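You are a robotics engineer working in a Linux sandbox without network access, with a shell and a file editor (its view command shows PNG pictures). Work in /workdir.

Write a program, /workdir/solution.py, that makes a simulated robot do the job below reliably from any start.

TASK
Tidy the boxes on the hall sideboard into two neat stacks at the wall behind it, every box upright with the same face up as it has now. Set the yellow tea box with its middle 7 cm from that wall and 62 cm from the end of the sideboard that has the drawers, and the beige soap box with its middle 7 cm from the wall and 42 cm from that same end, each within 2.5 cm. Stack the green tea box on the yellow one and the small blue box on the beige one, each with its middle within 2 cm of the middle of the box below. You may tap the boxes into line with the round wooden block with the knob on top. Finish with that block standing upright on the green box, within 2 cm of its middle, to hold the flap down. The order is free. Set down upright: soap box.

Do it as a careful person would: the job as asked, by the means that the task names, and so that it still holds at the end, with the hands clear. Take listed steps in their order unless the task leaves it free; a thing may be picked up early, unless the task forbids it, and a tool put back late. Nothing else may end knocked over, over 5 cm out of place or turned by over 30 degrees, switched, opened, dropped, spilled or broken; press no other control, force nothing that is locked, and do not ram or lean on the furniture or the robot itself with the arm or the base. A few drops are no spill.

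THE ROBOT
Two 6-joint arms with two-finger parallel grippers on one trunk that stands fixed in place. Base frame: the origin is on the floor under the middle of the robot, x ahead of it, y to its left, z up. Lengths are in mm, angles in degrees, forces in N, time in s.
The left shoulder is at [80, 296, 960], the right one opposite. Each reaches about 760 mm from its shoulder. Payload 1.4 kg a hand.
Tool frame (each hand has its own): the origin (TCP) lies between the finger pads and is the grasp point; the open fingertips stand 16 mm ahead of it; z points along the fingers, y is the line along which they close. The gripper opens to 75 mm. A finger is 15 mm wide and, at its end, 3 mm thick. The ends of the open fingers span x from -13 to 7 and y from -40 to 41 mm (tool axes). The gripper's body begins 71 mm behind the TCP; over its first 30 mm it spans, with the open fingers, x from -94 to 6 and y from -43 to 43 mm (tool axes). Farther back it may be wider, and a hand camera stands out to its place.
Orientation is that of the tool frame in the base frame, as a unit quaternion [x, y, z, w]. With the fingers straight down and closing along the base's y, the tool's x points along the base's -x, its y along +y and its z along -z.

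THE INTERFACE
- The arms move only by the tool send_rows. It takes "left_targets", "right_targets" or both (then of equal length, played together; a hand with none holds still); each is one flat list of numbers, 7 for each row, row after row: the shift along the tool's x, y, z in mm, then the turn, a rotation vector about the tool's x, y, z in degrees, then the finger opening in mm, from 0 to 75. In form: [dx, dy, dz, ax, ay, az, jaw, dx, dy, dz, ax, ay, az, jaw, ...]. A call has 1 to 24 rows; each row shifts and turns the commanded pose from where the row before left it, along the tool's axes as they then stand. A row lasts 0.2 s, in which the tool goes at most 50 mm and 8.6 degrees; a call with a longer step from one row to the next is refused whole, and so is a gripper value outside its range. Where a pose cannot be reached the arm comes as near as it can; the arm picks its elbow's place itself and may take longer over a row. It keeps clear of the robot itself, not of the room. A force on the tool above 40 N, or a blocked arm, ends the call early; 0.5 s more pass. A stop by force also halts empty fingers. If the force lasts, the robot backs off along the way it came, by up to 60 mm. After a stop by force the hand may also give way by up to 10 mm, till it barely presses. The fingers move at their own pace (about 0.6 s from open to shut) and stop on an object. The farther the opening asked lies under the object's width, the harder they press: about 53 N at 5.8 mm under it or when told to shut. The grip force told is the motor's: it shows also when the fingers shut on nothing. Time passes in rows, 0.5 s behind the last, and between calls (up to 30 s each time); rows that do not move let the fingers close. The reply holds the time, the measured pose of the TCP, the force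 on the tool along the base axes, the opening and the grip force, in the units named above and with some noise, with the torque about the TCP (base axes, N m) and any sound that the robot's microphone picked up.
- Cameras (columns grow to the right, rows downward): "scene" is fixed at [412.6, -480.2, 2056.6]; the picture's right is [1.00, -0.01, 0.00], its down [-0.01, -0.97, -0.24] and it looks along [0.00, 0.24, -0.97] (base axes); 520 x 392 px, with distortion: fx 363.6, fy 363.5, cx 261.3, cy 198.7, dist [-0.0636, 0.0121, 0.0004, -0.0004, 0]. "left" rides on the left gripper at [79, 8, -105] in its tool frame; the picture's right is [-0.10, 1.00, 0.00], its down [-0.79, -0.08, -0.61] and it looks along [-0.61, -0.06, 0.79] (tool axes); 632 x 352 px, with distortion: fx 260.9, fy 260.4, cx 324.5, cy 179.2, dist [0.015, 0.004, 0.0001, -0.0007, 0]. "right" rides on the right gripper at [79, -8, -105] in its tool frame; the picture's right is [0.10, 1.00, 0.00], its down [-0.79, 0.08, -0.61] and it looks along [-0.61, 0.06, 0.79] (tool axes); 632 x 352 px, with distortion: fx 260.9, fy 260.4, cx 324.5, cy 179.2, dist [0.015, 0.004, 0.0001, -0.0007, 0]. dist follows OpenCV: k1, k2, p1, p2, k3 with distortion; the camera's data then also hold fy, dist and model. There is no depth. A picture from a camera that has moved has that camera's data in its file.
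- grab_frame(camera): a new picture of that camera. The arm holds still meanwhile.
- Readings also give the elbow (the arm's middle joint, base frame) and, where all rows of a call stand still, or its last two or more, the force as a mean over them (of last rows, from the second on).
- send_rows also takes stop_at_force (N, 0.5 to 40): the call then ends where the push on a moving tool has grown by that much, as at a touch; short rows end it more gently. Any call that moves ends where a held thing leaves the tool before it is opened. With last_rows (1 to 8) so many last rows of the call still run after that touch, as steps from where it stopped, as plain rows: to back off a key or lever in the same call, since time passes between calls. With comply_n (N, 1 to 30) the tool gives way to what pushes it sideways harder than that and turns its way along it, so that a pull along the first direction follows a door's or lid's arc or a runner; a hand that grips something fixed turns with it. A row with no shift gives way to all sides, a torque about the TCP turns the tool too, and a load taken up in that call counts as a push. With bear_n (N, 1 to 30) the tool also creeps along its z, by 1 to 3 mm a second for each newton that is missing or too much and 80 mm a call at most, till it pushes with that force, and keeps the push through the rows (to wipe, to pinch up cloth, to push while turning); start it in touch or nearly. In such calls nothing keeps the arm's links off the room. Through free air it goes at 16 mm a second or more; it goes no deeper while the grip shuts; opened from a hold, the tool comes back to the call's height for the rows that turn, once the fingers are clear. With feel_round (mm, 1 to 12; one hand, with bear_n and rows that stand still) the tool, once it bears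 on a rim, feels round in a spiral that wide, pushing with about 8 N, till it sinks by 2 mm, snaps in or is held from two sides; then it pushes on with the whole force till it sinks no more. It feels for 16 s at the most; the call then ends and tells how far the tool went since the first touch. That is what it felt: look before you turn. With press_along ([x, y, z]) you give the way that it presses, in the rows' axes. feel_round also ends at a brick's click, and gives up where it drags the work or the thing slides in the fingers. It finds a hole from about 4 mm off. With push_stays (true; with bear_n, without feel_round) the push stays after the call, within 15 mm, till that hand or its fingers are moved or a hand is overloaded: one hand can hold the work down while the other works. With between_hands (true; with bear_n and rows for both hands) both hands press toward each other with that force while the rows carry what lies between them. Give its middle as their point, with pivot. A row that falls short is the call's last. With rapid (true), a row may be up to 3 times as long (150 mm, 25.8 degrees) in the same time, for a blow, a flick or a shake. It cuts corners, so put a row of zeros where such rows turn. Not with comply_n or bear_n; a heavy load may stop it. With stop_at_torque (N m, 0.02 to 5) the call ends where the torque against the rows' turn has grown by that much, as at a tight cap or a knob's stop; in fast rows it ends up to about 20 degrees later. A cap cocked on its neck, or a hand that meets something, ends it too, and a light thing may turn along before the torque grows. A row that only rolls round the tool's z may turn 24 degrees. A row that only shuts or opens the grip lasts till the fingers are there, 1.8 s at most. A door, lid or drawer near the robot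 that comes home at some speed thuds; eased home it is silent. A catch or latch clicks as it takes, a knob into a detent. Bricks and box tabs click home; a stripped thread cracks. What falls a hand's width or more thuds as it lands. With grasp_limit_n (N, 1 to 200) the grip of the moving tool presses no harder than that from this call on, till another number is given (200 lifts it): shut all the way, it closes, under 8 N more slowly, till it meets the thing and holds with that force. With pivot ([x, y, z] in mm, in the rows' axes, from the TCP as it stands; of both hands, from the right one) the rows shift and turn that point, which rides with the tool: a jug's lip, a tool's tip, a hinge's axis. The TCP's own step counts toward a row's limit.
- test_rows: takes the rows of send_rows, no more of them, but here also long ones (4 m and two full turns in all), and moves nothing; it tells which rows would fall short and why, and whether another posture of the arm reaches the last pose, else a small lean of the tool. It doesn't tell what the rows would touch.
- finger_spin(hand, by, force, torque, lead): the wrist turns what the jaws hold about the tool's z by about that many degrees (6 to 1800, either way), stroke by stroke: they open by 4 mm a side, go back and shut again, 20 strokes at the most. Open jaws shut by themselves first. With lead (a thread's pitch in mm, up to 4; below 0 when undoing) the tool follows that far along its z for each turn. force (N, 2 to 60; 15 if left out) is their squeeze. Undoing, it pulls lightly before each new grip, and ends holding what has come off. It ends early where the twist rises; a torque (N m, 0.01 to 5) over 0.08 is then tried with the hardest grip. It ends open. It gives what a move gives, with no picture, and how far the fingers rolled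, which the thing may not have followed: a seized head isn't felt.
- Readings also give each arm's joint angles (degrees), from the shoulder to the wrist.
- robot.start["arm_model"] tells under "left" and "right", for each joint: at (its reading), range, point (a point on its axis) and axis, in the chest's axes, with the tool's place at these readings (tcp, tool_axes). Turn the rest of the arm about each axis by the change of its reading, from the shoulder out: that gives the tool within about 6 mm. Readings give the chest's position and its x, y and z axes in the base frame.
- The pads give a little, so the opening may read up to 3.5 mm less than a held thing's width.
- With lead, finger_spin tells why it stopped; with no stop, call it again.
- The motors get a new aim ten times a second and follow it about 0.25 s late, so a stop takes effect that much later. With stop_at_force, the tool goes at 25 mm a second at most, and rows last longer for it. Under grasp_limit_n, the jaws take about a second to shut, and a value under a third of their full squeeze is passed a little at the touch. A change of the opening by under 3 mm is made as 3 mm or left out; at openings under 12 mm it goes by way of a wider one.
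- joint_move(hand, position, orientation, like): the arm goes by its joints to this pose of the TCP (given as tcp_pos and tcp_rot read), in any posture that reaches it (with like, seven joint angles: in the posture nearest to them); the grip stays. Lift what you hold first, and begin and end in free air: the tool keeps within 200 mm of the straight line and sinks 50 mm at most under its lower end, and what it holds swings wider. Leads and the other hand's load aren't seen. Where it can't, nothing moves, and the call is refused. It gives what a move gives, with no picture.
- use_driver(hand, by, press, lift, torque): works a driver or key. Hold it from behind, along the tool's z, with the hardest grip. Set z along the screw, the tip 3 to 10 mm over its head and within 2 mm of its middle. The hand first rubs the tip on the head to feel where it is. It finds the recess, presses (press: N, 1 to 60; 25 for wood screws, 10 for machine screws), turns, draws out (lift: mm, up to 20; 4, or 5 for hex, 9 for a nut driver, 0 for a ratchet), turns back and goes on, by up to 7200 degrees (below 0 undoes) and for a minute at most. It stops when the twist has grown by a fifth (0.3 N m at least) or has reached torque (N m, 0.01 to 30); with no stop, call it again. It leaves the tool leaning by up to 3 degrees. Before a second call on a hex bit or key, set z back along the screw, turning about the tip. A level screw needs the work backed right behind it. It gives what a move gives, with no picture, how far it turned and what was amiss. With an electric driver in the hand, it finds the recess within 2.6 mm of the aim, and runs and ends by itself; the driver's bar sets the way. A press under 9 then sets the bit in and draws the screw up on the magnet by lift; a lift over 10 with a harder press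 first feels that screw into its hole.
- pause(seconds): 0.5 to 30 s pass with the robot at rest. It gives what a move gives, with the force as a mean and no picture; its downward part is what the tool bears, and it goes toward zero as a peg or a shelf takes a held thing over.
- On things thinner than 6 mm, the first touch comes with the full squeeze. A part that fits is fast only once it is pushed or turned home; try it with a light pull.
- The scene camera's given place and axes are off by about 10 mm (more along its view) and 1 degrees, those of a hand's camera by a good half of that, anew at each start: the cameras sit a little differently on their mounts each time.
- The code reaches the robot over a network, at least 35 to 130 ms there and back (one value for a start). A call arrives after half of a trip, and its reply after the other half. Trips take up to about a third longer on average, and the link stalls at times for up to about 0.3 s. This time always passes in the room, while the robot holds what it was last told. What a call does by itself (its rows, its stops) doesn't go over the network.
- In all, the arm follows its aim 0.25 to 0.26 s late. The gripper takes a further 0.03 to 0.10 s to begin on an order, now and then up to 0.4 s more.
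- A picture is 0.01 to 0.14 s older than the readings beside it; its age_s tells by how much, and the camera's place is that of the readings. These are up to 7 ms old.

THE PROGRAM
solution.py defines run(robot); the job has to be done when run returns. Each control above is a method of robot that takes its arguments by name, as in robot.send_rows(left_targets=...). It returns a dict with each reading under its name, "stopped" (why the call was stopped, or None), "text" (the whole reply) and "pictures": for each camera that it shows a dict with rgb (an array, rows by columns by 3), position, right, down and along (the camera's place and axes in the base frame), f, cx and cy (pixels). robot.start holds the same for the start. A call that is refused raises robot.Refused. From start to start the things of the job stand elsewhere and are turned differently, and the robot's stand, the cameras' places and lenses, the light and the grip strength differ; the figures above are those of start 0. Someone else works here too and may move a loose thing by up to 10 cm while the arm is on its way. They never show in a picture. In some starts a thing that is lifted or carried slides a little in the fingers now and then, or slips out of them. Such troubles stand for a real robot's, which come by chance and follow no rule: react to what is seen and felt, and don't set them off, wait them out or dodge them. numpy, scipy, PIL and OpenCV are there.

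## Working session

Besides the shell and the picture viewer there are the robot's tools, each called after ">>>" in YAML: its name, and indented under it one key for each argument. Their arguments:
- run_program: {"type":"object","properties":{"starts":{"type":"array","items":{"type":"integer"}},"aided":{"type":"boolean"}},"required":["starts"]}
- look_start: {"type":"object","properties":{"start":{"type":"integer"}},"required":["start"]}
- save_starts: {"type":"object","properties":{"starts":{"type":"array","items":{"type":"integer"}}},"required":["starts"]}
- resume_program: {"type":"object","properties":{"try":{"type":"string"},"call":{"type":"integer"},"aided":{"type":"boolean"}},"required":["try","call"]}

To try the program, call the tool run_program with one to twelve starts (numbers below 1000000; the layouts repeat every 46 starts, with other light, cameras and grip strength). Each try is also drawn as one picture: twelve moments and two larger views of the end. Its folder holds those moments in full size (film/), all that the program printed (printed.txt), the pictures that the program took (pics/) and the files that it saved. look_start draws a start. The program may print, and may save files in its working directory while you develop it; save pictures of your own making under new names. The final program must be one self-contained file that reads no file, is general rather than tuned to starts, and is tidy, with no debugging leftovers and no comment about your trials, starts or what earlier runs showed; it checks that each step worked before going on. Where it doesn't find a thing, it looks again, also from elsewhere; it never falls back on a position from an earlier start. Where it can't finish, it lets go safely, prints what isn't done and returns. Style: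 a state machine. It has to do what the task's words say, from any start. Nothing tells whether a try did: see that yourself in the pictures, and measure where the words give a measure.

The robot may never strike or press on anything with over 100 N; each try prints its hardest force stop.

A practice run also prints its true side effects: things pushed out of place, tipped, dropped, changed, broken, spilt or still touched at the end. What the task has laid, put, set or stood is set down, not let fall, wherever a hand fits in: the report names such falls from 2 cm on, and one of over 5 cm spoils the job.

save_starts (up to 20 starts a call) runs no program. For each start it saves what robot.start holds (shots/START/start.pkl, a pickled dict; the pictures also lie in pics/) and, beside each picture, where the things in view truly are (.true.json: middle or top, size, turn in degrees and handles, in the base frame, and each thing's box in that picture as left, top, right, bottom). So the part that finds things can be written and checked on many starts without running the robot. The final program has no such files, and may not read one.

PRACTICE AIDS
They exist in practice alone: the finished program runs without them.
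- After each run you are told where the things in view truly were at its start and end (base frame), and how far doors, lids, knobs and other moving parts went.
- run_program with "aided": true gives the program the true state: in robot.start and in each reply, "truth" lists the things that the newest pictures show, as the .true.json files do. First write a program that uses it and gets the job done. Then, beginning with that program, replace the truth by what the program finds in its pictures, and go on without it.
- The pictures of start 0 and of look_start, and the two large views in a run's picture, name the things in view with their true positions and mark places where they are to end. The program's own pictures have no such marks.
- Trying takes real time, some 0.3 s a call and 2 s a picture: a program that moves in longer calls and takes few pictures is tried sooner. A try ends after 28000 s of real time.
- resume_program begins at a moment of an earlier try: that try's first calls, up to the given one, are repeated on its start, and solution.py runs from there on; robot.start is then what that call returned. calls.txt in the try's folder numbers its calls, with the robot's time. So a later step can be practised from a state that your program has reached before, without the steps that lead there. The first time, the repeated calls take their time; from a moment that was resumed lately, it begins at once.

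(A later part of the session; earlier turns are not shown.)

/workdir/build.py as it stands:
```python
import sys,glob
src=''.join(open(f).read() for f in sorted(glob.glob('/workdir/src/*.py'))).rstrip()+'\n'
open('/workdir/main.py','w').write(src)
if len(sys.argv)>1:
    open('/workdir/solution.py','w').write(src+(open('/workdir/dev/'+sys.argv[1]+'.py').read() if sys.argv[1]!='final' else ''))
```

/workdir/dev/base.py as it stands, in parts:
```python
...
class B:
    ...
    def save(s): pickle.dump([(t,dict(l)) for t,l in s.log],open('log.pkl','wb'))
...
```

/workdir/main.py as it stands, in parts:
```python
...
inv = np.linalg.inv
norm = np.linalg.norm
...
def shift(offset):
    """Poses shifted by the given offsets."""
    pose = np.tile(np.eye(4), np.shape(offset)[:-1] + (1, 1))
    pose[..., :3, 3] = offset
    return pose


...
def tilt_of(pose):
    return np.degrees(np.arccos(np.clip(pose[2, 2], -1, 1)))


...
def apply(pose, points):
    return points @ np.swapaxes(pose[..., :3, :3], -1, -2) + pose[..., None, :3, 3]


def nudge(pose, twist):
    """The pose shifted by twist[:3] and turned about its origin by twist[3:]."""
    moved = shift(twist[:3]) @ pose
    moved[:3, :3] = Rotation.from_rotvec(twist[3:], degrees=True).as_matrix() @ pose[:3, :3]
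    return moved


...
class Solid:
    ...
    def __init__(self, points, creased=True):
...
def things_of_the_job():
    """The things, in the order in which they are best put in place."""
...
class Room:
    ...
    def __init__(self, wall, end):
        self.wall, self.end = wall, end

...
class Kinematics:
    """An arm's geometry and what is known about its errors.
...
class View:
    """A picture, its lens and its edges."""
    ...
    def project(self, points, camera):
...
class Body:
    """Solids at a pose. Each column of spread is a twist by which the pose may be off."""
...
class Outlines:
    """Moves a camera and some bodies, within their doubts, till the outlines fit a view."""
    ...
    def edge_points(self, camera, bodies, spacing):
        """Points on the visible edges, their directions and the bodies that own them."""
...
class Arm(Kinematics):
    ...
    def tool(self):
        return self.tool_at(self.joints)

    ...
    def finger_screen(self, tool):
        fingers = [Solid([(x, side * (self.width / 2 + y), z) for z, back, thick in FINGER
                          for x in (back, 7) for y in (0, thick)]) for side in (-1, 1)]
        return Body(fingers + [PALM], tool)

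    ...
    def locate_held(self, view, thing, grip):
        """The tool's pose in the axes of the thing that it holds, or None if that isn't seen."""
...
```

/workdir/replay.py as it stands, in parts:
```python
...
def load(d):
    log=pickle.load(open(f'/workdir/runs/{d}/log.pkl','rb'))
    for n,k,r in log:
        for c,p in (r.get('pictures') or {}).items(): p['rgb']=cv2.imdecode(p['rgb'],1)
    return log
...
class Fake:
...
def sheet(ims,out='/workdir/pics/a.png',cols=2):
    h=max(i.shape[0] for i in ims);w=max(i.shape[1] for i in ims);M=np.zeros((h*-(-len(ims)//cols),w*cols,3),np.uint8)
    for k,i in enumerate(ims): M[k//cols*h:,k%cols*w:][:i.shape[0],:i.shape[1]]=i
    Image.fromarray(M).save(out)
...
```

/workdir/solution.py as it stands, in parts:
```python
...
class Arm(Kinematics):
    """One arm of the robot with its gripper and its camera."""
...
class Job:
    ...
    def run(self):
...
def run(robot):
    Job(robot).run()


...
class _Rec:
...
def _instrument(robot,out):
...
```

```bash
cd /workdir && cat src/80_machine.py; cat dev/wrap.py; cat replay.py; cat seg.sh
```

```text
# ------------------------------------------------------------ the state machine

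class State(Enum):
    UNFOLD = auto()
    SURVEY = auto()
    SEARCH = auto()
    CALIBRATE = auto()
    CHOOSE = auto()
    APPROACH = auto()
    GRASP = auto()
    LIFT = auto()
    CARRY = auto()
    LOWER = auto()
    SET_DOWN = auto()
    RELEASE = auto()
    WITHDRAW = auto()
    RECOVER = auto()
    VERIFY = auto()
    GIVE_UP = auto()
    DONE = auto()


class Job:
    """Each state is the method of its name, which gives the next state."""
    LIMITS = {State.CHOOSE: 26, State.SEARCH: 4, State.RECOVER: 10}

    def __init__(self, robot):
        self.robot = robot
        self.arms = [Arm(robot, "left"), Arm(robot, "right")]
        self.things = things_of_the_job()
        self.room = self.camera = None      # the sideboard and the scene camera's true pose
        self.visits = dict.fromkeys(State, 0)
        self.move = None                    # the pick and place in hand
        self.grip = None                    # the tool's pose in the axes of the held thing
        self.stages = 0                     # how often the held thing has been moved on

    def run(self):
        state = State.UNFOLD
        while state is not State.DONE:
            self.visits[state] += 1
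            if self.visits[state] > self.LIMITS.get(state, np.inf):
                state = State.GIVE_UP
            try:
                state = getattr(self, state.name.lower())()
            except (Interrupted, self.robot.Refused):
                state = State.DONE if state is State.GIVE_UP else State.RECOVER

    # Helpers

    @property
    def arm(self):
        return self.move.arm

    @property
    def thing(self):
        return self.move.thing

    @property
    def planner(self):
        return Planner(self.room, self.things, self.arms)

    def known(self, but=None):
        return [t for t in self.things if t.pose is not None and t is not but]

    def travel(self, arm, tool):
        """Take an empty hand to a pose; False if there is no clear way."""
        way = self.planner.transit(arm, arm.tool(), tool, arm.opening)
        if way is not None:
            arm.follow([way], pace=36)
        return way is not None

    def go_home(self, arm):
        if not (self.room and self.travel(arm, arm.tool_at(arm.home))):
            arm.move([shift(max(TOP + 130 - arm.tool()[2, 3], 0) * Z) @ arm.tool()], pace=24)
            arm.follow([np.linspace(arm.joints, arm.home, 30)], pace=30)
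        arm.rest()

    def look(self, arm, sought=None):
        return arm.locate(arm.picture(), self.room, self.known(), sought=sought)

    def overview(self):
        view = View(self.robot.grab_frame(camera="scene")["pictures"]["scene"])
        overview = Overview(view, self.camera if self.room else view.pose,
                            [arm.screen() for arm in self.arms], self.room)
        if self.room is None:
            overview.find_sideboard()
            self.room, self.camera = overview.room, overview.camera
        return overview

    def seek(self, overview):
        """Look for the things whose places are unknown, the most colourful first."""
        for thing in sorted(self.things, key=lambda t: -norm(t.colour[:2])):
            if thing.pose is None:
                thing.pose = overview.find(thing, self.known())

    def disturbed(self, but=None):
        """Whether the scene camera shows that things have been moved; follows them."""
        overview, moved = self.overview(), False
        for thing in reversed(self.known(but)):
            pose = overview.find(thing, self.known(thing))
            if pose is not None and norm(place_of(pose) - place_of(thing.pose)) > 10:
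                thing.pose, moved = pose, True
        return moved

    def pick_tool(self, outside=0.0):
        """The tool's pose for the grip, or that share of the way out, by the thing's last pose."""
        pick = self.move.pick
        spun = wrap(yaw_of(self.thing.pose) - yaw_of(pick.pose), 180)
        pose = standing(place_of(self.thing.pose), yaw_of(pick.pose) + spun * self.thing.cornered)
        return pose @ inv(pick.pose) @ shift(outside * pick.lead) @ pick.tool

    def holds(self):
        return self.grip is not None and -9 < self.arm.width - self.thing.waist < 14

    def look_at_load(self):
        """Measure how the thing sits in the fingers, and where the hand is."""
        arm, thing = self.arm, self.thing
        view = arm.picture()
        grip = arm.locate_held(view, thing, self.grip)
        if grip is not None:
            self.grip = grip
        thing.pose = arm.tool() @ inv(self.grip)
        arm.locate(view, self.room, self.known(thing), held=thing)
        thing.pose = arm.tool() @ inv(self.grip)

    # States

    def unfold(self):
        for arm in self.arms:
            self.go_home(arm)
        return State.SURVEY

    def survey(self):
        """Find the sideboard and every thing from above."""
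        overview = self.overview()
        if self.room is None:
            return State.SEARCH
        for thing in reversed(self.known()):
            thing.pose = overview.find(thing, self.known(thing))
        self.seek(overview)
        if len(self.known()) < len(self.things):
            return State.SEARCH
        for thing in self.things:
            thing.accepted = self.room.in_place(thing)
        return State.CHOOSE if self.visits[State.CALIBRATE] else State.CALIBRATE

    def search(self):
        """Look again with each arm elsewhere, from above and through the hand's camera."""
        for arm, inward in itertools.product(self.arms, (200, -60)):
            place = (330, arm.shoulder[1] + arm.side * inward, TOP + 290)
            lookout = arm.joints_for(pointing(place, arm.side * inward / 12, 55))
            arm.follow([np.linspace(arm.joints, lookout, 30)], pace=36)
            overview = self.overview()
            if self.room:
                self.seek(overview)
                view = arm.picture()
                arm.locate(view, self.room, self.known())
                self.seek(Overview(view, arm.camera_at(arm.joints),
                                   [arm.finger_screen(arm.tool())], self.room))
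            arm.follow([np.linspace(arm.joints, arm.home, 30)], pace=36)
            if len(self.known()) == len(self.things):
                return State.CHOOSE if self.visits[State.CALIBRATE] else State.CALIBRATE
        return State.SURVEY

    def calibrate(self):
        """Learn each arm's errors from a few views of the things."""
        for arm in self.arms:
            view = arm.picture()
            arm.find_fingers(view)
            arm.locate(view, self.room, self.known())
            nearest = sorted(self.known(), key=lambda t: abs(t.middle()[1] - arm.shoulder[1]))
            target = np.mean([t.middle() for t in nearest[:2]], 0)
            for distance, yaw, pitch in ((130, -15, 62), (60, 25, 42)):
                tool = (standing((*target[:2], TOP + 175), arm.side * yaw)
                        @ pointing(-distance * X, 0, pitch))
                if self.travel(arm, tool):
                    self.look(arm)
            self.go_home(arm)
        return State.SURVEY

    def choose(self):
        if all(self.room.in_place(t) for t in self.things):
            return State.VERIFY
        self.move = (self.planner.next_move()
                     or Planner(self.room, self.things, self.arms, margin=0.5).next_move())
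        return State.APPROACH if self.move else State.GIVE_UP

    def approach(self):
        """Go before the thing, and make sure that it and its neighbours are still there."""
        arm, thing = self.arm, self.thing
        arm.opening = thing.opening
        if not self.travel(arm, self.pick_tool(outside=1)) or self.disturbed():
            return State.WITHDRAW
        mouth = 1 - 12 / norm(self.move.pick.lead)
        for attempt in range(4):
            before = place_of(thing.pose)
            if self.look(arm, thing).get(thing, 0) < 0.4:
                break
            if attempt and norm(place_of(thing.pose) - before) < 4:
                arm.settle(self.pick_tool(mouth), (6, 1.5, 8))
                return State.GRASP
            arm.move([self.pick_tool(mouth)], pace=10)
        return State.WITHDRAW

    def grasp(self):
        arm, thing = self.arm, self.thing
        arm.move([self.pick_tool()], pace=12)
        if self.look(arm, thing).get(thing, 1) < 0.25:
            return State.RELEASE
        arm.settle(self.pick_tool(), (3, 2, 3))
        grip = self.move.grip() @ inv(self.pick_tool()) @ arm.tool()
        self.grip = spin(2, -yaw_of(grip)) @ grip
        self.grip[1, 3] = 0.0
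        arm.set_opening(0, grasp_limit_n=thing.squeeze)
        return State.LIFT if self.holds() else State.RELEASE

    def lift(self):
        arm, thing = self.arm, self.thing
        arm.carry(thing.mass, apply(inv(self.grip), thing.half[None] * Z)[0])
        lifted = shift(HOVER * Z) @ arm.tool()
        arm.move([lifted], pace=8)
        arm.settle(lifted, (5, 5, 5))
        self.stages = 0
        return State.CARRY

    def carry(self):
        """Check the load and the scene, then go one stage: before the stack, or above the goal."""
        arm, thing = self.arm, self.thing
        self.look_at_load()
        if not self.holds():
            return State.RECOVER
        self.disturbed(but=thing)
        self.stages += 1
        planner = Planner(self.room, self.things, self.arms, margin=0.3)
        move = planner.onward(self.move, self.grip) if self.stages < 9 else None
        if move is None:
            return State.LOWER
        self.move = move
        before, above = (stride(pose @ move.grip(), arm.tool()) for pose in move.way[-2:])
        if above < 25:
            return State.SET_DOWN
        tools = (move.way[-1:] if before < 25 else move.way[:-1]) @ move.grip()
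        arm.move(tools)
        arm.settle(tools[-1], (6, 5, 6))
        return State.CARRY

    def lower(self):
        """With no sound way on, bring the thing down where it is."""
        arm, thing = self.arm, self.thing
        outline = apply(thing.pose, thing.skin())
        level = max([TOP] + [t.height() for t in self.known(thing)
                             if t.distance(outline * (1, 1, 0) + t.middle() * Z).min() < 0])
        drop = level - apply(thing.pose, thing.corners)[:, 2].min()
        arm.carry(0.0)
        arm.move([shift(drop * Z) @ arm.tool()], pace=8)
        thing.pose = standing((*place_of(thing.pose)[:2], level), yaw_of(thing.pose))
        return State.RELEASE

    def set_down(self):
        arm, thing, pose = self.arm, self.thing, self.move.put.pose
        tool = self.move.put.tool
        arm.settle(shift(HOVER * Z) @ tool, (5, 2.5, 5))
        arm.move([shift(4 * Z) @ tool], pace=6)
        arm.carry(0.0)
        for depth in (2, 6):
            arm.move([shift(-depth * Z) @ tool], pace=4)
            if arm.tool()[2, 3] < tool[2, 3] + 2.5:
                break
        held = arm.tool() @ inv(self.grip)
        thing.pose = standing((*place_of(held)[:2], pose[2, 3]), yaw_of(held))
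        return State.RELEASE

    def release(self):
        """Open the fingers, draw them straight out, and look at what they have left."""
        arm = self.arm
        arm.carry(0.0)
        arm.set_opening(self.thing.opening)
        self.grip = None
        stance = min(self.move.pick, self.move.put,
                     key=lambda s: norm(place_of(s.tool) - place_of(arm.tool())))
        arm.move([shift(stance.lead) @ arm.tool()], pace=12)
        self.look(arm, self.thing)
        return State.WITHDRAW

    def withdraw(self):
        self.go_home(self.arm)
        return State.SURVEY

    def recover(self):
        """After a stop or a loss: go on with what is still held, or clear the hands away."""
        if self.holds():
            return State.CARRY
        if self.grip is not None:
            arm, thing = self.arm, self.thing
            arm.carry(0.0)
            arm.set_opening(75)
            self.grip = None
            arm.move([shift(50 * Z) @ arm.tool() @ shift(-70 * Z)], pace=12)
            thing.pose = None
        return State.UNFOLD

    def verify(self):
        """Look at the stacks from the side as well."""
        for base in (t for t in self.things if t.support is None):
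            arm = min(self.arms, key=lambda a: abs(a.shoulder[1] - base.middle()[1]))
            if self.travel(arm, pointing(base.middle() + (-250, 0, 130), 0, 10)):
                self.look(arm)
            self.go_home(arm)
        return State.DONE if all(self.room.in_place(t) for t in self.things) else State.SURVEY

    def give_up(self):
        """Say what is left, let go safely and clear the hands away."""
        left = [t.name for t in self.things if not (self.room and self.room.in_place(t))]
        print("Not done, these are not in place:", ", ".join(left))
        if self.holds():
            self.lower()
            self.release()
        self.unfold()
        return State.DONE


def run(robot):
    Job(robot).run()


# ======================= development wrapper =======================
import pickle as _pk, sys as _sys, time as _time, traceback as _tb
_NAMES={'laun':0,'dye ':1,'camo':2,'mint':3,'grat':4}
_SHORT=['soap','blue','yell','gree','bloc']
class _Rec:
    def __init__(s,robot):
        s.notes=[];s.corner=None;s.fits=None;s._r=robot;s.start=robot.start;s.Refused=robot.Refused;s.log=[('start',{},dict(robot.start))];s.truth={};s.clock=0;s.see(robot.start);s.last={}
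    def see(s,r):
        for t in r.get('truth',None) or []:
            if t['name'][:4] in _NAMES: s.truth[_NAMES[t['name'][:4]]]=t
            if 'drawer' in t['name'] and s.corner is None: s.corner=np.array([t['centre'][0]+285,t['centre'][1]+260,0])
        s.clock=r.get('clock',s.clock)
    def __getattr__(s,n):
        f=getattr(s._r,n)
        def g(**k):
            try: r=f(**k)
            except s.Refused as e:
                s.log.append((n,k,dict(refused=str(e))));s.notes.append(f'REFUSED@{len(s.log)-1} {str(e)[:150]}');raise
            s.log.append((n,k,dict(r)));s.see(r)
            odd=[l for l in r.get('text','').split('\n') if l[:4] not in('left','righ','ches','cloc','trut','take') and l]
            if r.get('stopped') or odd: s.notes.append(f"@{len(s.log)-1}:{r.get('stopped') or ''} {' '.join(odd)[:110] if not r.get('stopped') else ''}")
            if 'clock' in r: s.last=r
            return r
        return g
def _instrument(robot,out):
    np.set_printoptions(precision=1,suppress=True,linewidth=200)
    J=Job(robot);brief=robot.notes
    def P(*a): print(f'[{len(robot.log)-1:3d} {robot.clock:5.1f}]',*a,file=out)
    def err(t):
        k=J.things.index(t);T=robot.truth.get(k)
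        if T is None or t.pose is None or robot.corner is None: return ''
        off=np.array([J.room.wall,J.room.end,0])-robot.corner
        return f"e{t.middle()-off-np.array(T['centre'])} y{wrap(yaw_of(t.pose)-T['yaw'],180)*t.cornered:.0f} tilt {tilt_of(t.pose):.0f}/{T['tilt']}"
    nm=lambda t:_SHORT[J.things.index(t)]
    def wrapm(cls,name,after):
        f=getattr(cls,name);f=getattr(f,'_f',f)
        def g(self,*a,**k):
            r=f(self,*a,**k);after(self,r,a,k);return r
        g._f=f;setattr(cls,name,g)
    last={}
    wrapm(Outlines,'fit',lambda s,r,a,k:last.update(fit=r,o=s))
    def sc(): return f"sc{last['fit'].score:.2f} n{last['fit'].sought.sum()}" if last['fit'] else 'nofit'
    def keep(tag): 
        if getattr(robot,'fits',None) is not None: robot.fits.append((len(robot.log)-1,tag,last['o'],last['fit']))
    wrapm(Arm,'locate',lambda s,r,a,k:(keep('loc'),P('   loc',s.name[0],sc(),' '.join(f'{nm(t)}{v:.2f}' for t,v in r.items()),err(k['sought']) if k.get('sought') else (err(k['held']) if k.get('held') else s.errors))))
    wrapm(Arm,'locate_held',lambda s,r,a,k:(keep('held'),P('   held',sc(),None if r is None else twist_between(a[2],r)),(r is None or stride(a[2],r)>36 or norm(place_of(r)-place_of(a[2]))>7) and brief.append(f'SLID@{len(robot.log)-1}'+('?' if r is None else str(twist_between(a[2],r)[[0,2,4]])))))
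    wrapm(Arm,'find_fingers',lambda s,r,a,k:P('   fingers',r,s.errors[12:]))
    wrapm(Overview,'check',lambda s,r,a,k:(keep('chk'),P('   chk',nm(a[0]),r[1] and round(r[1],2),place_of(r[0])) if (r[1] or 0)<.7 else 0))
    def sent(s,r,a,k):
        e=twist_between(s.chain(s.command+s.sag(s.command)-s.bias)[2],s.chain(s.joints)[2]);L=robot.last
        P('   go',s.name[0],len(a[0]),place_of(s.tool()),'err',e[:3],'F',L.get(s.name+'_contact_force'),'w',s.width,L.get(s.name+'_grip_force'),*[l for l in L['text'].split('\n') if any(w in l for w in('reach','sound','clear','thud','heard'))])
    wrapm(Arm,'send',sent)
    wrapm(Job,'disturbed',lambda s,r,a,k:r and (brief.append(f'MOVED@{len(robot.log)-1}'),P('   MOVED',' | '.join(f'{nm(t)} {err(t)}' for t in s.known()))))
    for st in State:
        n=st.name.lower()
        if n=='done': continue
        def after(s,r,a,k,n=n):
            x=''
            if n=='choose' and r is State.APPROACH:
                m=s.move;g=m.grip();x=f"{nm(m.thing)}:{m.arm.name[0]} p{np.degrees(np.arcsin(-g[2,2])):.0f} b{abs(g[0,3]):.0f} h{g[2,3]:.0f} s{yaw_of(g):.0f} {place_of(m.pick.pose)}>{place_of(m.put.pose)} z{m.way[2][2,3]-TOP:.0f} c{m.cost:.0f}";brief.append(nm(m.thing)+('*' if norm(place_of(m.put.pose)-s.room.goal(m.thing))>20 else ''))
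            if n=='survey': x=' | '.join(f'{nm(t)} '+(err(t) or str(place_of(t.pose)) if t.pose is not None else 'NONE') for t in s.things)
            if n=='carry' and r is not State.RECOVER: x=f'{s.move.delivers} {place_of(s.move.put.pose)} grip{place_of(s.grip)} p{np.degrees(np.arcsin(-s.grip[2,2])):.0f}'
            if (n,r.name) not in _USUAL: brief.append(f'({n}>{r.name}@{len(robot.log)-1})')
            P(n.upper(),'->',r.name,x)
        wrapm(Job,n,after)
    return J,brief
_USUAL={('unfold','SURVEY'),('survey','CALIBRATE'),('calibrate','SURVEY'),('survey','CHOOSE'),('choose','APPROACH'),('approach','GRASP'),('grasp','LIFT'),('lift','CARRY'),('carry','SET_DOWN'),('carry','CARRY'),('set_down','RELEASE'),('release','WITHDRAW'),('withdraw','SURVEY'),('choose','VERIFY'),('verify','DONE')}
def run(robot):
    R=_Rec(robot);out=open('out.txt','w');J,brief=_instrument(R,out)
    try: J.run()
    except Exception:
        _tb.print_exc(file=out);brief.append(_tb.format_exc()[-300:])
    out.close();print(' '.join(brief),f't={R.clock}')
    for n,k,r in R.log:
        if r.get('pictures'): r['pictures']={c:{**p,'rgb':cv2.imencode('.png',np.asarray(p['rgb']))[1]} for c,p in r['pictures'].items()}
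    _pk.dump(R.log,open('log.pkl','wb'))
"""replay a logged try through the current code; rp(dir, upto) -> job, recorder"""
import sys,pickle,io
import solution as S
from solution import *
from PIL import Image
def load(d):
    log=pickle.load(open(f'/workdir/runs/{d}/log.pkl','rb'))
    for n,k,r in log:
        for c,p in (r.get('pictures') or {}).items(): p['rgb']=cv2.imdecode(p['rgb'],1)
    return log
class End(BaseException): pass
class Fake:
    class Refused(Exception): pass
    def __init__(s,log,upto): s.log=log;s.start=log[0][2];s.i=0;s.upto=min(upto,len(log)-1)
    def __getattr__(s,n):
        def g(**k):
            s.i+=1
            if s.i>s.upto or s.log[s.i][0]!=n or k.get('camera')!=s.log[s.i][1].get('camera'): raise End()
            if 'refused' in s.log[s.i][2]: raise s.Refused()
            return s.log[s.i][2]
        return g
def rp(d,upto=10**6,out=None):
    R=S._Rec(Fake(load(d),upto));R.fits=[];J,b=S._instrument(R,out or io.StringIO())
    try: J.run()
    except End: pass
    return J,R
def draw(o,fit,scale=1,crop=None):
    v=o.view;im=cv2.resize(np.asarray(v.lens['rgb']),None,fx=scale,fy=scale,interpolation=cv2.INTER_CUBIC)
    for poses,col in (([m.pose for m in o.movers],(0,255,255)),(fit.poses if fit else None,(255,0,255))):
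        if poses is None: continue
        P=o.edge_points(poses[0],[Body(m.solids,p) for m,p in zip(o.movers[1:],poses[1:])],4/scale if col[0] else 8/scale)[0]
        u=np.round((v.project(P,poses[0])+.5)*scale-.5).astype(int);im[u[:,1],u[:,0]]=col
        if col[0]: im[np.minimum(u[:,1]+1,im.shape[0]-1),u[:,0]]=col
    return im
def sheet(ims,out='/workdir/pics/a.png',cols=2):
    h=max(i.shape[0] for i in ims);w=max(i.shape[1] for i in ims);M=np.zeros((h*-(-len(ims)//cols),w*cols,3),np.uint8)
    for k,i in enumerate(ims): M[k//cols*h:,k%cols*w:][:i.shape[0],:i.shape[1]]=i
    Image.fromarray(M).save(out)
if __name__=='__main__':
    want=sys.argv[2:];J,R=rp(sys.argv[1],max(int(w.split(':')[0]) for w in want));ims=[]
    for w in want:
        c,*tag=w.split(':');F=[f for f in R.fits if f[0]==int(c) and (not tag or f[1]==tag[0])]
        if F: im=draw(*F[0][2:]);cv2.putText(im,w,(5,im.shape[0]-8),0,.6,(255,0,0),2);ims.append(im)
    sheet(ims)
grep -v chk runs/$1/out.txt | awk -F'[][ ]+' "\$2>=$2 && \$2<=$3" | cut -c1-${4:-170}
```

```bash
cd /workdir && ls runs | tail -30; grep -n "held" runs/012_start1/out.txt | cut -c1-120; grep -n "held" runs/012_start24/out.txt | cut -c1-120; python - <<'E'
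from replay import *
log=load('012_start1')
for i,(n,k,r) in enumerate(log):
    if n=='grab_frame' and k['camera']!='scene' and 50<i<110:
        print(i,k, list(r.keys())[:30], [ (t['name'],t['centre'],t.get('tilt')) for t in r.get('truth',[])][:2]); 
E
```

```text
003_start14
004_start4
005_start11
005_start6
005_start8
006_start11
007_start0
007_start6
008_start6
009_start6
010_start0
010_start13
010_start2
010_start24
010_start38
010_start7
011_start24
011_start7
012_start1
012_start10
012_start24
012_start3
012_start32
012_start4
012_start5
012_start7
012_start8
012_start9
55:[ 31  48.0]    held sc0.80 n98 [ 1.8 -0.6 -1.1 -0.3  2.4  1.4]
65:[ 35  55.6]    held sc0.78 n99 [-0.1  0.1 -0.3  0.1  0.8 -0. ]
114:[ 60  90.5]    held sc0.20 n76 None
126:[ 66  98.9]    held sc0.23 n82 None
170:[ 91 141.3]    held sc0.80 n99 [-0.6 -0.6  1.6  0.6  3.1  0.9]
179:[ 95 150.5]    held sc0.90 n91 [-1.2  0.2  2.  -0.3 -5.  -0.5]
186:[ 98 154.0]    held sc0.89 n90 [-0.5 -0.   0.3 -0.2 -0.5 -0.3]
221:[118 180.9]    held sc0.87 n79 [-0.2 -0.5 -0.6 -0.3  2.2  0.6]
228:[121 186.0]    held sc0.75 n84 [ 1.2  0.5  0.3  0.4  6.2 -0.8]
240:[124 189.7]    held sc0.77 n88 [ 0.5 -0.2  0.1 -0.2  3.6  0.3]
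254:[127 192.8]    held sc0.80 n133 [  5.2   0.3   7.5  -0.4 -31.8   0.8]
268:[130 198.5]    held sc0.77 n133 [ 1.9  0.  -1.7  0.   0.8 -0.1]
282:[133 201.7]    held sc0.77 n132 [ 0.1  0.  -0.   0.1  0.  -0. ]
331:[153 234.1]    held sc0.91 n153 [-1.  -0.4  0.8  0.   0.4 -0.3]
346:[156 238.5]    held sc0.78 n153 [-0.1 -0.3 -0.   0.  -0.  -0.4]
391:[175 266.4]    held sc0.86 n78 [-1.7 -0.2 -0.8  0.2  1.  -0. ]
402:[178 272.3]    held sc0.86 n78 [-0.1 -0.1 -0.2  0.1  0.5 -0.1]
455:[198 303.4]    held sc0.88 n71 [-1.6 -0.3 -0.3 -0.   0.9  0.2]
464:[201 308.3]    held sc0.88 n72 [ 0.1  0.  -0.1 -0.   0.3  0.1]
474:[204 311.9]    held sc0.88 n71 [-0.1 -0.  -0.   0.  -0.   0.1]
532:[225 354.4]    held sc0.65 n138 [-0.5  0.   0.6 -0.3 -1.3  0.2]
538:[228 360.5]    held sc0.72 n125 [ 2.4 -0.  -0.  -0.1  2.3 -0.1]
544:[231 363.1]    held sc0.74 n127 [ 0.1  0.1 -0.  -0.1  0.  -0.2]
64:[ 34  57.9]    held sc0.81 n68 [ 1.7  0.3  0.3 -0.3  0.9 -0.5]
76:[ 41  74.7]    held sc0.75 n74 [ 3.2 -0.2  0.2 -1.2  1.1  0.4]
88:[ 47  84.3]    held sc0.73 n78 [-1.3  0.1  7.6  0.1 -1.7  0.1]
137:[ 71 126.8]    held sc0.79 n74 [-0.2 -0.1 -0.1  0.  -0.1  0.3]
152:[ 78 141.1]    held sc0.76 n73 [-0.5  0.1  0.3  0.5  0.3 -0.1]
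203:[101 178.6]    held sc0.79 n54 [-2.9 -0.  -0.1  0.2  1.3 -0. ]
212:[104 184.0]    held sc0.81 n60 [ 0.7 -0.   1.6  0.  -1.6  0.1]
222:[107 187.1]    held sc0.81 n60 [-0.1  0.  -0.   0.1  0.1  0. ]
272:[127 220.3]    held sc0.77 n152 [-1.6 -0.4 -0.   0.   0.  -0. ]
281:[130 225.9]    held sc0.80 n169 [ 0.2 -0.3  4.   0.1  2.5 -0.2]
324:[150 254.6]    held sc0.86 n71 [-2.7 -0.3 -1.  -0.3  1.5  0.5]
335:[153 260.2]    held sc0.85 n72 [-0.1 -0.2  0.   0.1  0.3 -0.3]
384:[173 293.6]    held sc0.90 n169 [-0.3 -0.8  0.3 -0.1  0.3  0.6]
392:[177 300.7]    held sc0.91 n169 [-0.  -0.   0.1  0.  -0.1 -0. ]
400:[180 304.4]    held sc0.85 n169 [ 0.1 -0.  -0.1  0.1  0.2 -0. ]
445:[199 350.2]    held sc0.65 n118 [ 0.5 -1.   0.1 -0.   1.5  0.1]
451:[202 354.2]    held sc0.64 n117 [-0.6 -0.1  0.   0.3 -0.9 -0.3]
493:[221 388.1]    held sc0.75 n150 [ 0.2  0.3 -1.5  0.9  0.5 -0.1]
499:[225 395.1]    held sc0.78 n147 [-0.6 -0.2  0.   0.1 -0.  -0.3]
505:[228 397.9]    held sc0.77 n147 [-0.   0.   0.  -0.1  0.  -0.2]Traceback (most recent call last):
  File "<stdin>", line 5, in <module>
KeyError: 'centre'
```

```bash
cd /workdir && python - <<'E'
from replay import *
log=load('012_start1')
print(log[60][2]['truth'])
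print(log[60][2]['text'])
ims=[]
for i in (31,57,60,66,118,121,124,127):
    n,k,r=log[i]
    if n!='grab_frame': print(i,n);continue
    im=r['pictures'][k['camera']]['rgb'].copy();cv2.putText(im,str(i),(5,20),0,.6,(255,0,0),2);ims.append(im)
sheet(ims)
E
./seg.sh 012_start1 52 76
```

```text
[{'name': 'camomile box', 'centre': [463.0, -68.0, 926.0], 'size': [120.0, 62.0, 72.0], 'yaw': -180.0, 'tilt': 0, 'foot_top_z': [890.0, 962.0]}, {'name': 'hall sideboard', 'top': [530.0, 100.0, 890.0], 'size': [340.0, 1000.0], 'yaw': -180.0}, {'name': 'mint tea box', 'centre': [464.0, 39.0, 926.0], 'size': [120.0, 62.0, 72.0], 'yaw': -180.0, 'tilt': 0, 'foot_top_z': [890.0, 962.0]}, {'name': 'laundry soap bar', 'centre': [596.0, 266.0, 920.0], 'size': [92.0, 42.0, 60.0], 'yaw': -1.0, 'tilt': 0, 'foot_top_z': [890.0, 950.0]}, {'name': 'dye box', 'centre': [454.0, 349.0, 940.0], 'size': [66.0, 26.0, 100.0], 'yaw': -90.0, 'tilt': 0, 'foot_top_z': [890.0, 990.0]}, {'name': 'grater pusher', 'centre': [360.0, 231.0, 941.0], 'size': [58.0, 58.0, 102.0], 'yaw': 31.0, 'tilt': 0, 'foot_top_z': [890.0, 992.0], 'handles': [[360.0, 231.0, 970.0]]}]
taken
57 send_rows
[ 52  80.2]    go l 10 [608.6 263.1 922.1] err [-0.4 -0.7  2.1] F [-8.4, 0.7, -0.6] w 75.0 0.1
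[ 53  80.2]    loc l sc0.86 n181 soap0.82 e[-0.1  1.9  0. ] y-1 tilt 0/0
[ 54  81.8]    go l 4 [607.  263.8 917.7] err [-0.1 -1.2 -2.4] F [1.2, -0.9, 0.4] w 75.0 0.2
[ 55  84.0]    go l 2 [607.4 264.3 918. ] err [ 0.3 -0.7 -2.1] F [3.1, -0.2, 1.3] w 41.8 30.7
[ 55  84.0] GRASP -> LIFT 
[ 56  85.8]    go l 6 [612.1 263.7 947.3] err [ 5.2 -0.6 12.2] F [3.8, -0.7, 1.2] w 41.8 31.2
[ 57  87.3]    go l 5 [612.2 263.6 947.2] err [ 5.3 -0.7 12.2] F [2.0, 0.7, -0.5] w 41.8 31.1
[ 58  88.9]    go l 5 [612.3 263.9 946.7] err [ 5.1 -0.4 11.4] F [-2.8, 0.2, -0.2] w 41.8 30.6
[ 59  90.5]    go l 5 [612.1 263.8 946.4] err [ 4.8 -0.4 10.8] F [-3.7, 0.0, 0.6] w 41.8 30.9
[ 59  90.5] LIFT -> CARRY 
[ 60  90.5]    held sc0.20 n76 None
[ 60  90.5]    loc l sc0.89 n81  e[ 5.4  1.7 29.1] y0 tilt 2/0
[ 62  94.2]    go l 12 [692.5 237.2 946.9] err [ 6.5  1.2 11.8] F [-7.9, 0.2, -0.4] w 41.8 30.6
[ 63  95.8]    go l 5 [692.7 237.3 947.1] err [ 6.7  1.3 12. ] F [-7.0, 0.7, -0.4] w 41.8 30.8
[ 64  97.3]    go l 5 [692.7 237.3 947. ] err [ 6.5  1.3 11.7] F [-2.5, 0.4, 0.0] w 41.8 30.3
[ 65  98.9]    go l 5 [692.8 236.8 946.6] err [ 6.5  0.8 11.2] F [-5.2, 0.4, 1.7] w 41.8 30.7
[ 65  98.9] CARRY -> CARRY True [686.2 236.2 890. ] grip[-0.1  0.  27.7] p42
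[ 66  98.9]    held sc0.23 n82 None
[ 66  98.9]    loc l sc0.88 n76  e[ 4.3 -1.  29.2] y0 tilt 2/0
[ 67  98.9] CARRY -> SET_DOWN True [686.2 236.2 890. ] grip[-0.1  0.  27.7] p42
[ 68 101.3]    go l 5 [693.2 236.6 947.8] err [ 6.9  0.6 12.3] F [1.0, -0.4, 1.7] w 41.8 30.9
[ 69 102.9]    go l 5 [693.3 236.5 947. ] err [ 6.8  0.5 11.5] F [-8.4, 1.2, 0.4] w 41.8 31.0
[ 70 104.4]    go l 5 [693.2 236.3 946.9] err [ 6.7  0.3 11.3] F [-7.1, 1.1, 0.7] w 41.8 30.8
[ 71 106.6]    go l 8 [697.  235.8 945.7] err [10.5 -0.1 24.4] F [-5.3, 1.0, 4.0] w 41.8 30.2
[ 72 109.6]    go l 12 [697.4 236.6 946.3] err [11.2  0.7 31.5] F [-4.9, 0.1, 2.3] w 41.8 30.6
[ 73 112.7]    go l 13 [697.7 237.8 945.9] err [11.5  1.9 35.1] F [-10.1, 1.3, -0.1] w 41.8 30.7
[ 73 112.7] SET_DOWN -> RELEASE 
[ 74 114.3]    go l 2 [691.8 237.  931.2] err [ 5.6  1.  20. ] F [-0.4, 1.3, 3.0] w 74.8 0.1
[ 75 117.2]    go l 12 [618.1 237.5 992.8] err [ 0.4  0.6 -5.8] F [0.4, 1.1, -0.8] w 74.8 0.0
[ 76 117.2]    loc l sc0.89 n204 soap0.88 e[3.5 0.5 0. ] y-0 tilt 0/0
[ 76 117.2] RELEASE -> WITHDRAW 
```

View /workdir/pics/a.png

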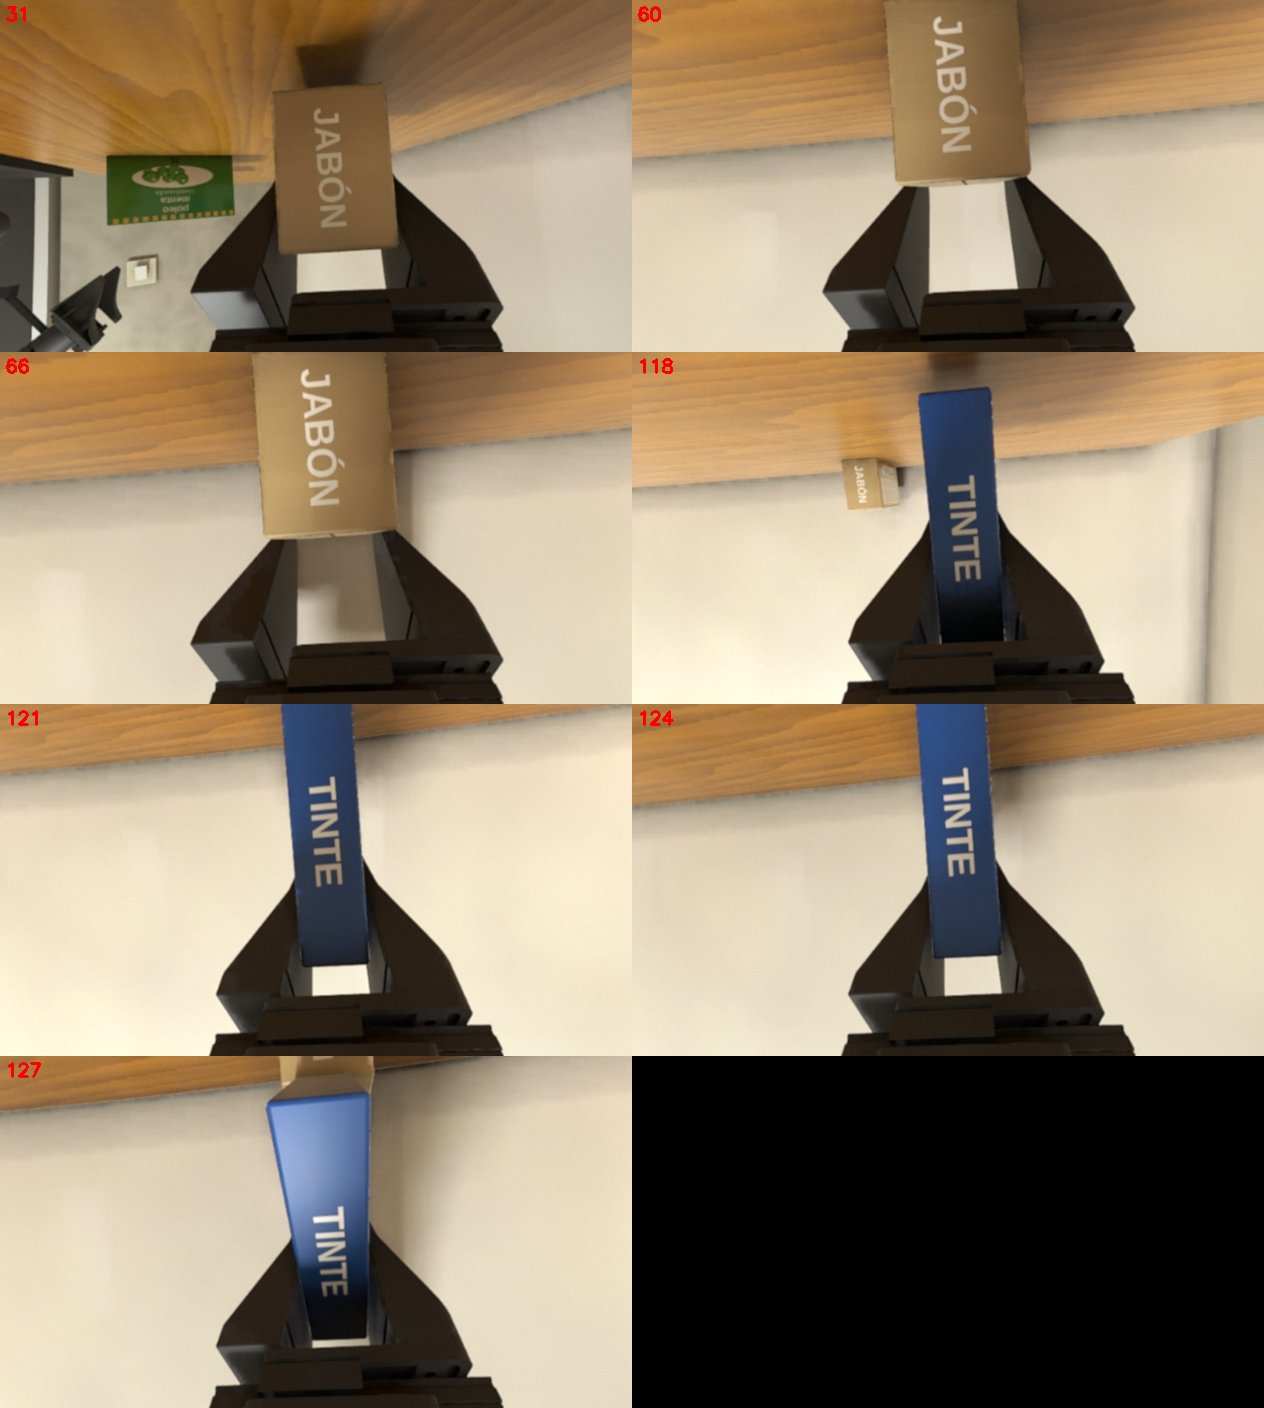

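```bash
cd /workdir && export OMP_NUM_THREADS=1 && cp solution.py sol_012.py && cat > mkheld.py <<'E'
"""collect held pictures with truth from logged runs (replayed with the code that made them)"""
import sys,pickle,io,importlib
import numpy as np, cv2
S=importlib.import_module(sys.argv[1]); sys.modules['solution']=S
import replay
out=[]
for d in sys.argv[3:]:
    R=S._Rec(replay.Fake(replay.load(d),10**6));J,b=S._instrument(R,io.StringIO())
    f=S.Arm.locate_held
    def g(self,view,thing,grip,*a,f=f):
        r=f(self,view,thing,grip,*a);k=J.things.index(thing);T=R.truth.get(k)
        off=np.array([J.room.wall,J.room.end,0])-R.corner
        out.append(dict(run=d,call=len(R.log)-1,pic={**view.lens,'rgb':cv2.imencode('.png',np.asarray(view.lens['rgb']))[1]},k=k,grip=grip,got=r,name=self.name,mount=self.mount,errors=self.errors,joints=self.joints,width=self.width,true=np.array(T['centre'])+off,tilt=T['tilt']))
        return r
    g._f=f._f;S.Arm.locate_held=g
    try: J.run()
    except replay.End: pass
    print(d,len(out),flush=True)
pickle.dump(out,open(sys.argv[2],'wb'))
E
(python mkheld.py sol_012 held_a.pkl 012_start1 012_start24 012_start7 012_start3 012_start4 &  python mkheld.py sol_012 held_b.pkl 012_start5 012_start8 012_start9 012_start10 012_start32; wait)
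```

```text
012_start1 23
012_start5 17
012_start8 36
012_start24 43
012_start9 55
012_start7 62
012_start10 72
012_start3 81
012_start32 91
012_start4 100
```

```bash
cd /workdir && export OMP_NUM_THREADS=1 && cat > theld.py <<'E'
import sys,pickle,time
from main import *
D=pickle.load(open('held_a.pkl','rb'))+pickle.load(open('held_b.pkl','rb'))
things=things_of_the_job()
np.set_printoptions(precision=1,suppress=True,linewidth=200)
def prep(d):
    a=Arm.__new__(Arm);Kinematics.__init__(a,d['name'],d['mount']);a.errors=d['errors'];a.joints=d['joints'];a.width=d['width']
    v=View({**d['pic'],'rgb':cv2.imdecode(d['pic']['rgb'],1)})
    return a,v,things[d['k']]
def err(a,t,d,grip):
    p=a.tool()@inv(grip);return apply(p,t.half[None]*Z)[0]-d['true'],tilt_of(p)
if __name__=='__main__':
    part=int(sys.argv[1]);ups=[float(u) for u in sys.argv[2:]];E=[];t0=time.time();n=0
    for i,d in list(enumerate(D))[part::2]:
        a,v,t=prep(d)
        for up in ups:
            g=shift(-up*Z)@d['grip']
            if up and abs(err(a,t,d,d['grip'])[0][2])>8: continue
            r=a.locate_held(v,t,g);n+=1
            if r is None: print(i,d['run'],d['call'],t.name,up,'NONE');continue
            e,tl=err(a,t,d,r);E.append(e)
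            if abs(e[2])>5 or norm(e[:2])>7 or abs(tl-d['tilt'])>5: print(i,d['run'],d['call'],t.name,up,e,round(tl),d['tilt'])
    print('rms',np.sqrt(np.mean(np.square(E),0)),'mean',np.mean(E,0),(time.time()-t0)/n)
E
python build.py; python theld.py 0 0 & python theld.py 1 0; wait
```

```text
3 012_start1 66 beige soap box 0.0 NONE
9 012_start1 124 small blue box 0.0 [-0.2  3.1 18.8] 3 1
11 012_start1 130 small blue box 0.0 [-1.4  0.4  5. ] 0 9
25 012_start24 47 small blue box 0.0 [-0.4  0.9 32.3] 3 3
27 012_start24 78 beige soap box 0.0 [-0.9  3.8  8. ] 1 0
75 012_start3 177 green tea box 0.0 [8.2 1.4 1.3] 1 0
139 012_start9 59 beige soap box 0.0 [-2.1 -1.5  7.3] 1 8
173 012_start32 36 beige soap box 0.0 [-1.7 -1.6  6. ] 3 1
rms [2.1 2.  4.4] mean [0.5 1.  1.7] 0.13579633110447933
2 012_start1 60 beige soap box 0.0 NONE
8 012_start1 121 small blue box 0.0 [-1.   0.8 15.8] 6 4
10 012_start1 127 small blue box 0.0 [1.  4.1 6.4] 30 37
12 012_start1 133 small blue box 0.0 [-1.9  2.7  6.3] 0 9
22 012_start1 231 wooden block 0.0 [4.9 5.  1.3] 1 1
24 012_start24 41 small blue box 0.0 [-1.2  1.9 44.2] 6 0
76 012_start3 180 green tea box 0.0 [8.3 1.6 0.3] 0 2
158 012_start10 60 beige soap box 0.0 [-0.4  0.5  7.4] 1 2
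rms [2.3 2.1 5.2] mean [0.4 1.2 1.4] 0.1349401374657949
```

```bash
cd /workdir && export OMP_NUM_THREADS=1 && cat > vheld.py <<'E'
import sys
from theld import *
from PIL import Image
ims=[]
for i in map(int,sys.argv[1:]):
    d=D[i];a,v,t=prep(d);r=a.locate_held(v,t,d['grip']);im=np.array(v.lens['rgb']);cam=nudge(a.mount,a.errors[12:])
    for g,col in((d['grip'],(0,255,255)),(r,(255,0,255))):
        if g is None: continue
        o=Outlines(v,Body([],cam),[Body(t.solids,inv(g))],[a.finger_screen(np.eye(4))])
        P=o.edge_points(cam,o.movers[1:],4)[0];u=np.round(v.project(P,cam)).astype(int);im[u[:,1],u[:,0]]=col;im[u[:,1],u[:,0]+1]=col
    cv2.putText(im,f"{i} {r is not None and err(a,t,d,r)[0]}",(110,20),0,.5,(255,0,0),2);ims.append(im[:,105:527])
h,w=ims[0].shape[:2];M=np.zeros((h*-(-len(ims)//3),w*3,3),np.uint8)
for k,i in enumerate(ims): M[k//3*h:,k%3*w:][:h,:w]=i
Image.fromarray(M).save('pics/a.png')
E
python vheld.py 23 24 25 27 139 158 173 75 22; ./seg.sh 012_start24 30 56
```

```text
[ 30  51.6]    go l 6 [494.9 132.7 938.3] err [-2.   0.5 -3.8] F [-0.9, 0.5, -0.9] w 58.0 0.1
[ 31  53.0]    go l 4 [498.1 133.2 943.1] err [1.3 1.  1.1] F [-0.8, 0.6, 1.8] w 58.0 0.0
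[ 32  56.1]    go l 2 [498.4 132.8 943.5] err [1.6 0.6 1.5] F [1.1, -0.1, 0.7] w 25.6 9.4
[ 32  56.1] GRASP -> LIFT 
[ 33  57.9]    go l 6 [499.  132.6 959.4] err [ 0.6 -0.3 -2.1] F [7.0, 0.1, 1.2] w 25.6 8.8
[ 33  57.9] LIFT -> CARRY 
[ 34  57.9]    held sc0.81 n68 [ 1.7  0.3  0.3 -0.3  0.9 -0.5]
[ 34  57.9]    loc l sc0.77 n273 soap0.62 bloc0.84 e[-1.5  2.4  0.5] y0 tilt 1/0
[ 37  68.8]    go l 42 [452.6 -74.7 988.8] err [10.9 -3.2 28.1] F [0.8, -1.9, 4.7] w 25.6 10.0
[ 38  70.7]    go l 7 [452.9 -74.4 988.7] err [11.1 -2.9 28.1] F [2.0, -3.6, 4.7] w 25.6 9.8
[ 39  72.7]    go l 7 [451.4 -76.1 988. ] err [ 9.7 -4.6 27.3] F [0.5, 0.5, 5.5] w 25.6 10.2
[ 40  74.7]    go l 7 [452.5 -75.3 986.7] err [10.8 -3.8 25.9] F [-1.5, 3.2, 5.8] w 25.6 10.8
[ 40  74.7] CARRY -> CARRY False [450.6 -71.4 890. ] grip[-9.1  0.3 53.4] p37
[ 41  74.7]    held sc0.75 n74 [ 3.2 -0.2  0.2 -1.2  1.1  0.4]
[ 41  74.7]    loc l sc0.84 n213 soap0.49 yell0.82 gree0.97 bloc0.73 e[-1.2  1.9 44.2] y0 tilt 6/0
[ 43  78.7]    go l 12 [453.9 -76.8 984.1] err [ 8.7 -4.9 23.3] F [-3.2, 1.9, 8.7] w 25.9 12.4
[ 44  80.7]    go l 7 [453.3 -75.4 983.9] err [ 8.2 -3.6 23. ] F [-2.6, 4.6, 5.3] w 25.6 10.5
[ 45  82.4]    go l 6 [454.4 -74.8 983.7] err [ 9.3 -3.  22.8] F [-0.3, -1.6, 10.1] w 25.6 10.9
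[ 46  84.3]    go l 6 [452.8 -75.7 983.9] err [ 7.7 -3.9 22.9] F [1.4, -2.8, 10.3] w 25.6 10.1
[ 46  84.3] CARRY -> CARRY False [450.6 -71.4 890. ] grip[-5.9  0.  53.5] p38
[ 47  84.3]    held sc0.73 n78 [-1.3  0.1  7.6  0.1 -1.7  0.1]
[ 47  84.3]    loc l sc0.90 n221 soap0.80 yell0.77 gree0.96 bloc0.73 e[-0.4  0.9 32.3] y0 tilt 3/3
[ 48  84.3] CARRY -> SET_DOWN False [450.6 -71.4 890. ] grip[-7.2  0.1 61.1] p36
[ 49  87.1]    go l 6 [453.3 -74.5 982.9] err [ 9.5 -2.8 14.3] F [1.8, -0.7, 6.9] w 25.6 9.5
[ 50  88.9]    go l 6 [453.1 -74.9 982.6] err [ 9.3 -3.2 14. ] F [0.6, 0.4, 6.1] w 25.6 9.6
[ 51  90.7]    go l 6 [453.  -75.4 982.8] err [ 9.2 -3.8 14.1] F [-0.4, 2.6, 4.9] w 25.6 9.2
[ 52  92.8]    go l 8 [453.4 -77.9 980.7] err [ 9.4 -6.  26.3] F [-1.2, 3.0, 6.6] w 25.9 11.8
[ 53  96.1]    go l 12 [456.  -73.8 982.2] err [12.  -2.  33.9] F [2.4, -5.2, 7.1] w 25.6 10.4
[ 54  99.3]    go l 13 [455.2 -75.2 981.5] err [11.1 -3.3 37.3] F [-2.2, 3.0, 4.5] w 25.6 9.7
[ 54  99.3] SET_DOWN -> RELEASE 
[ 55 100.4]    go l 2 [445.8 -73.  953.2] err [ 2.2 -1.6  8.4] F [0.1, -0.4, 1.3] w 57.6 0.1
[ 56 103.0]    go l 10 [382.  -70.2 996.2] err [ 0.8  1.7 -4.3] F [-0.7, 1.4, -1.7] w 57.6 0.1
```

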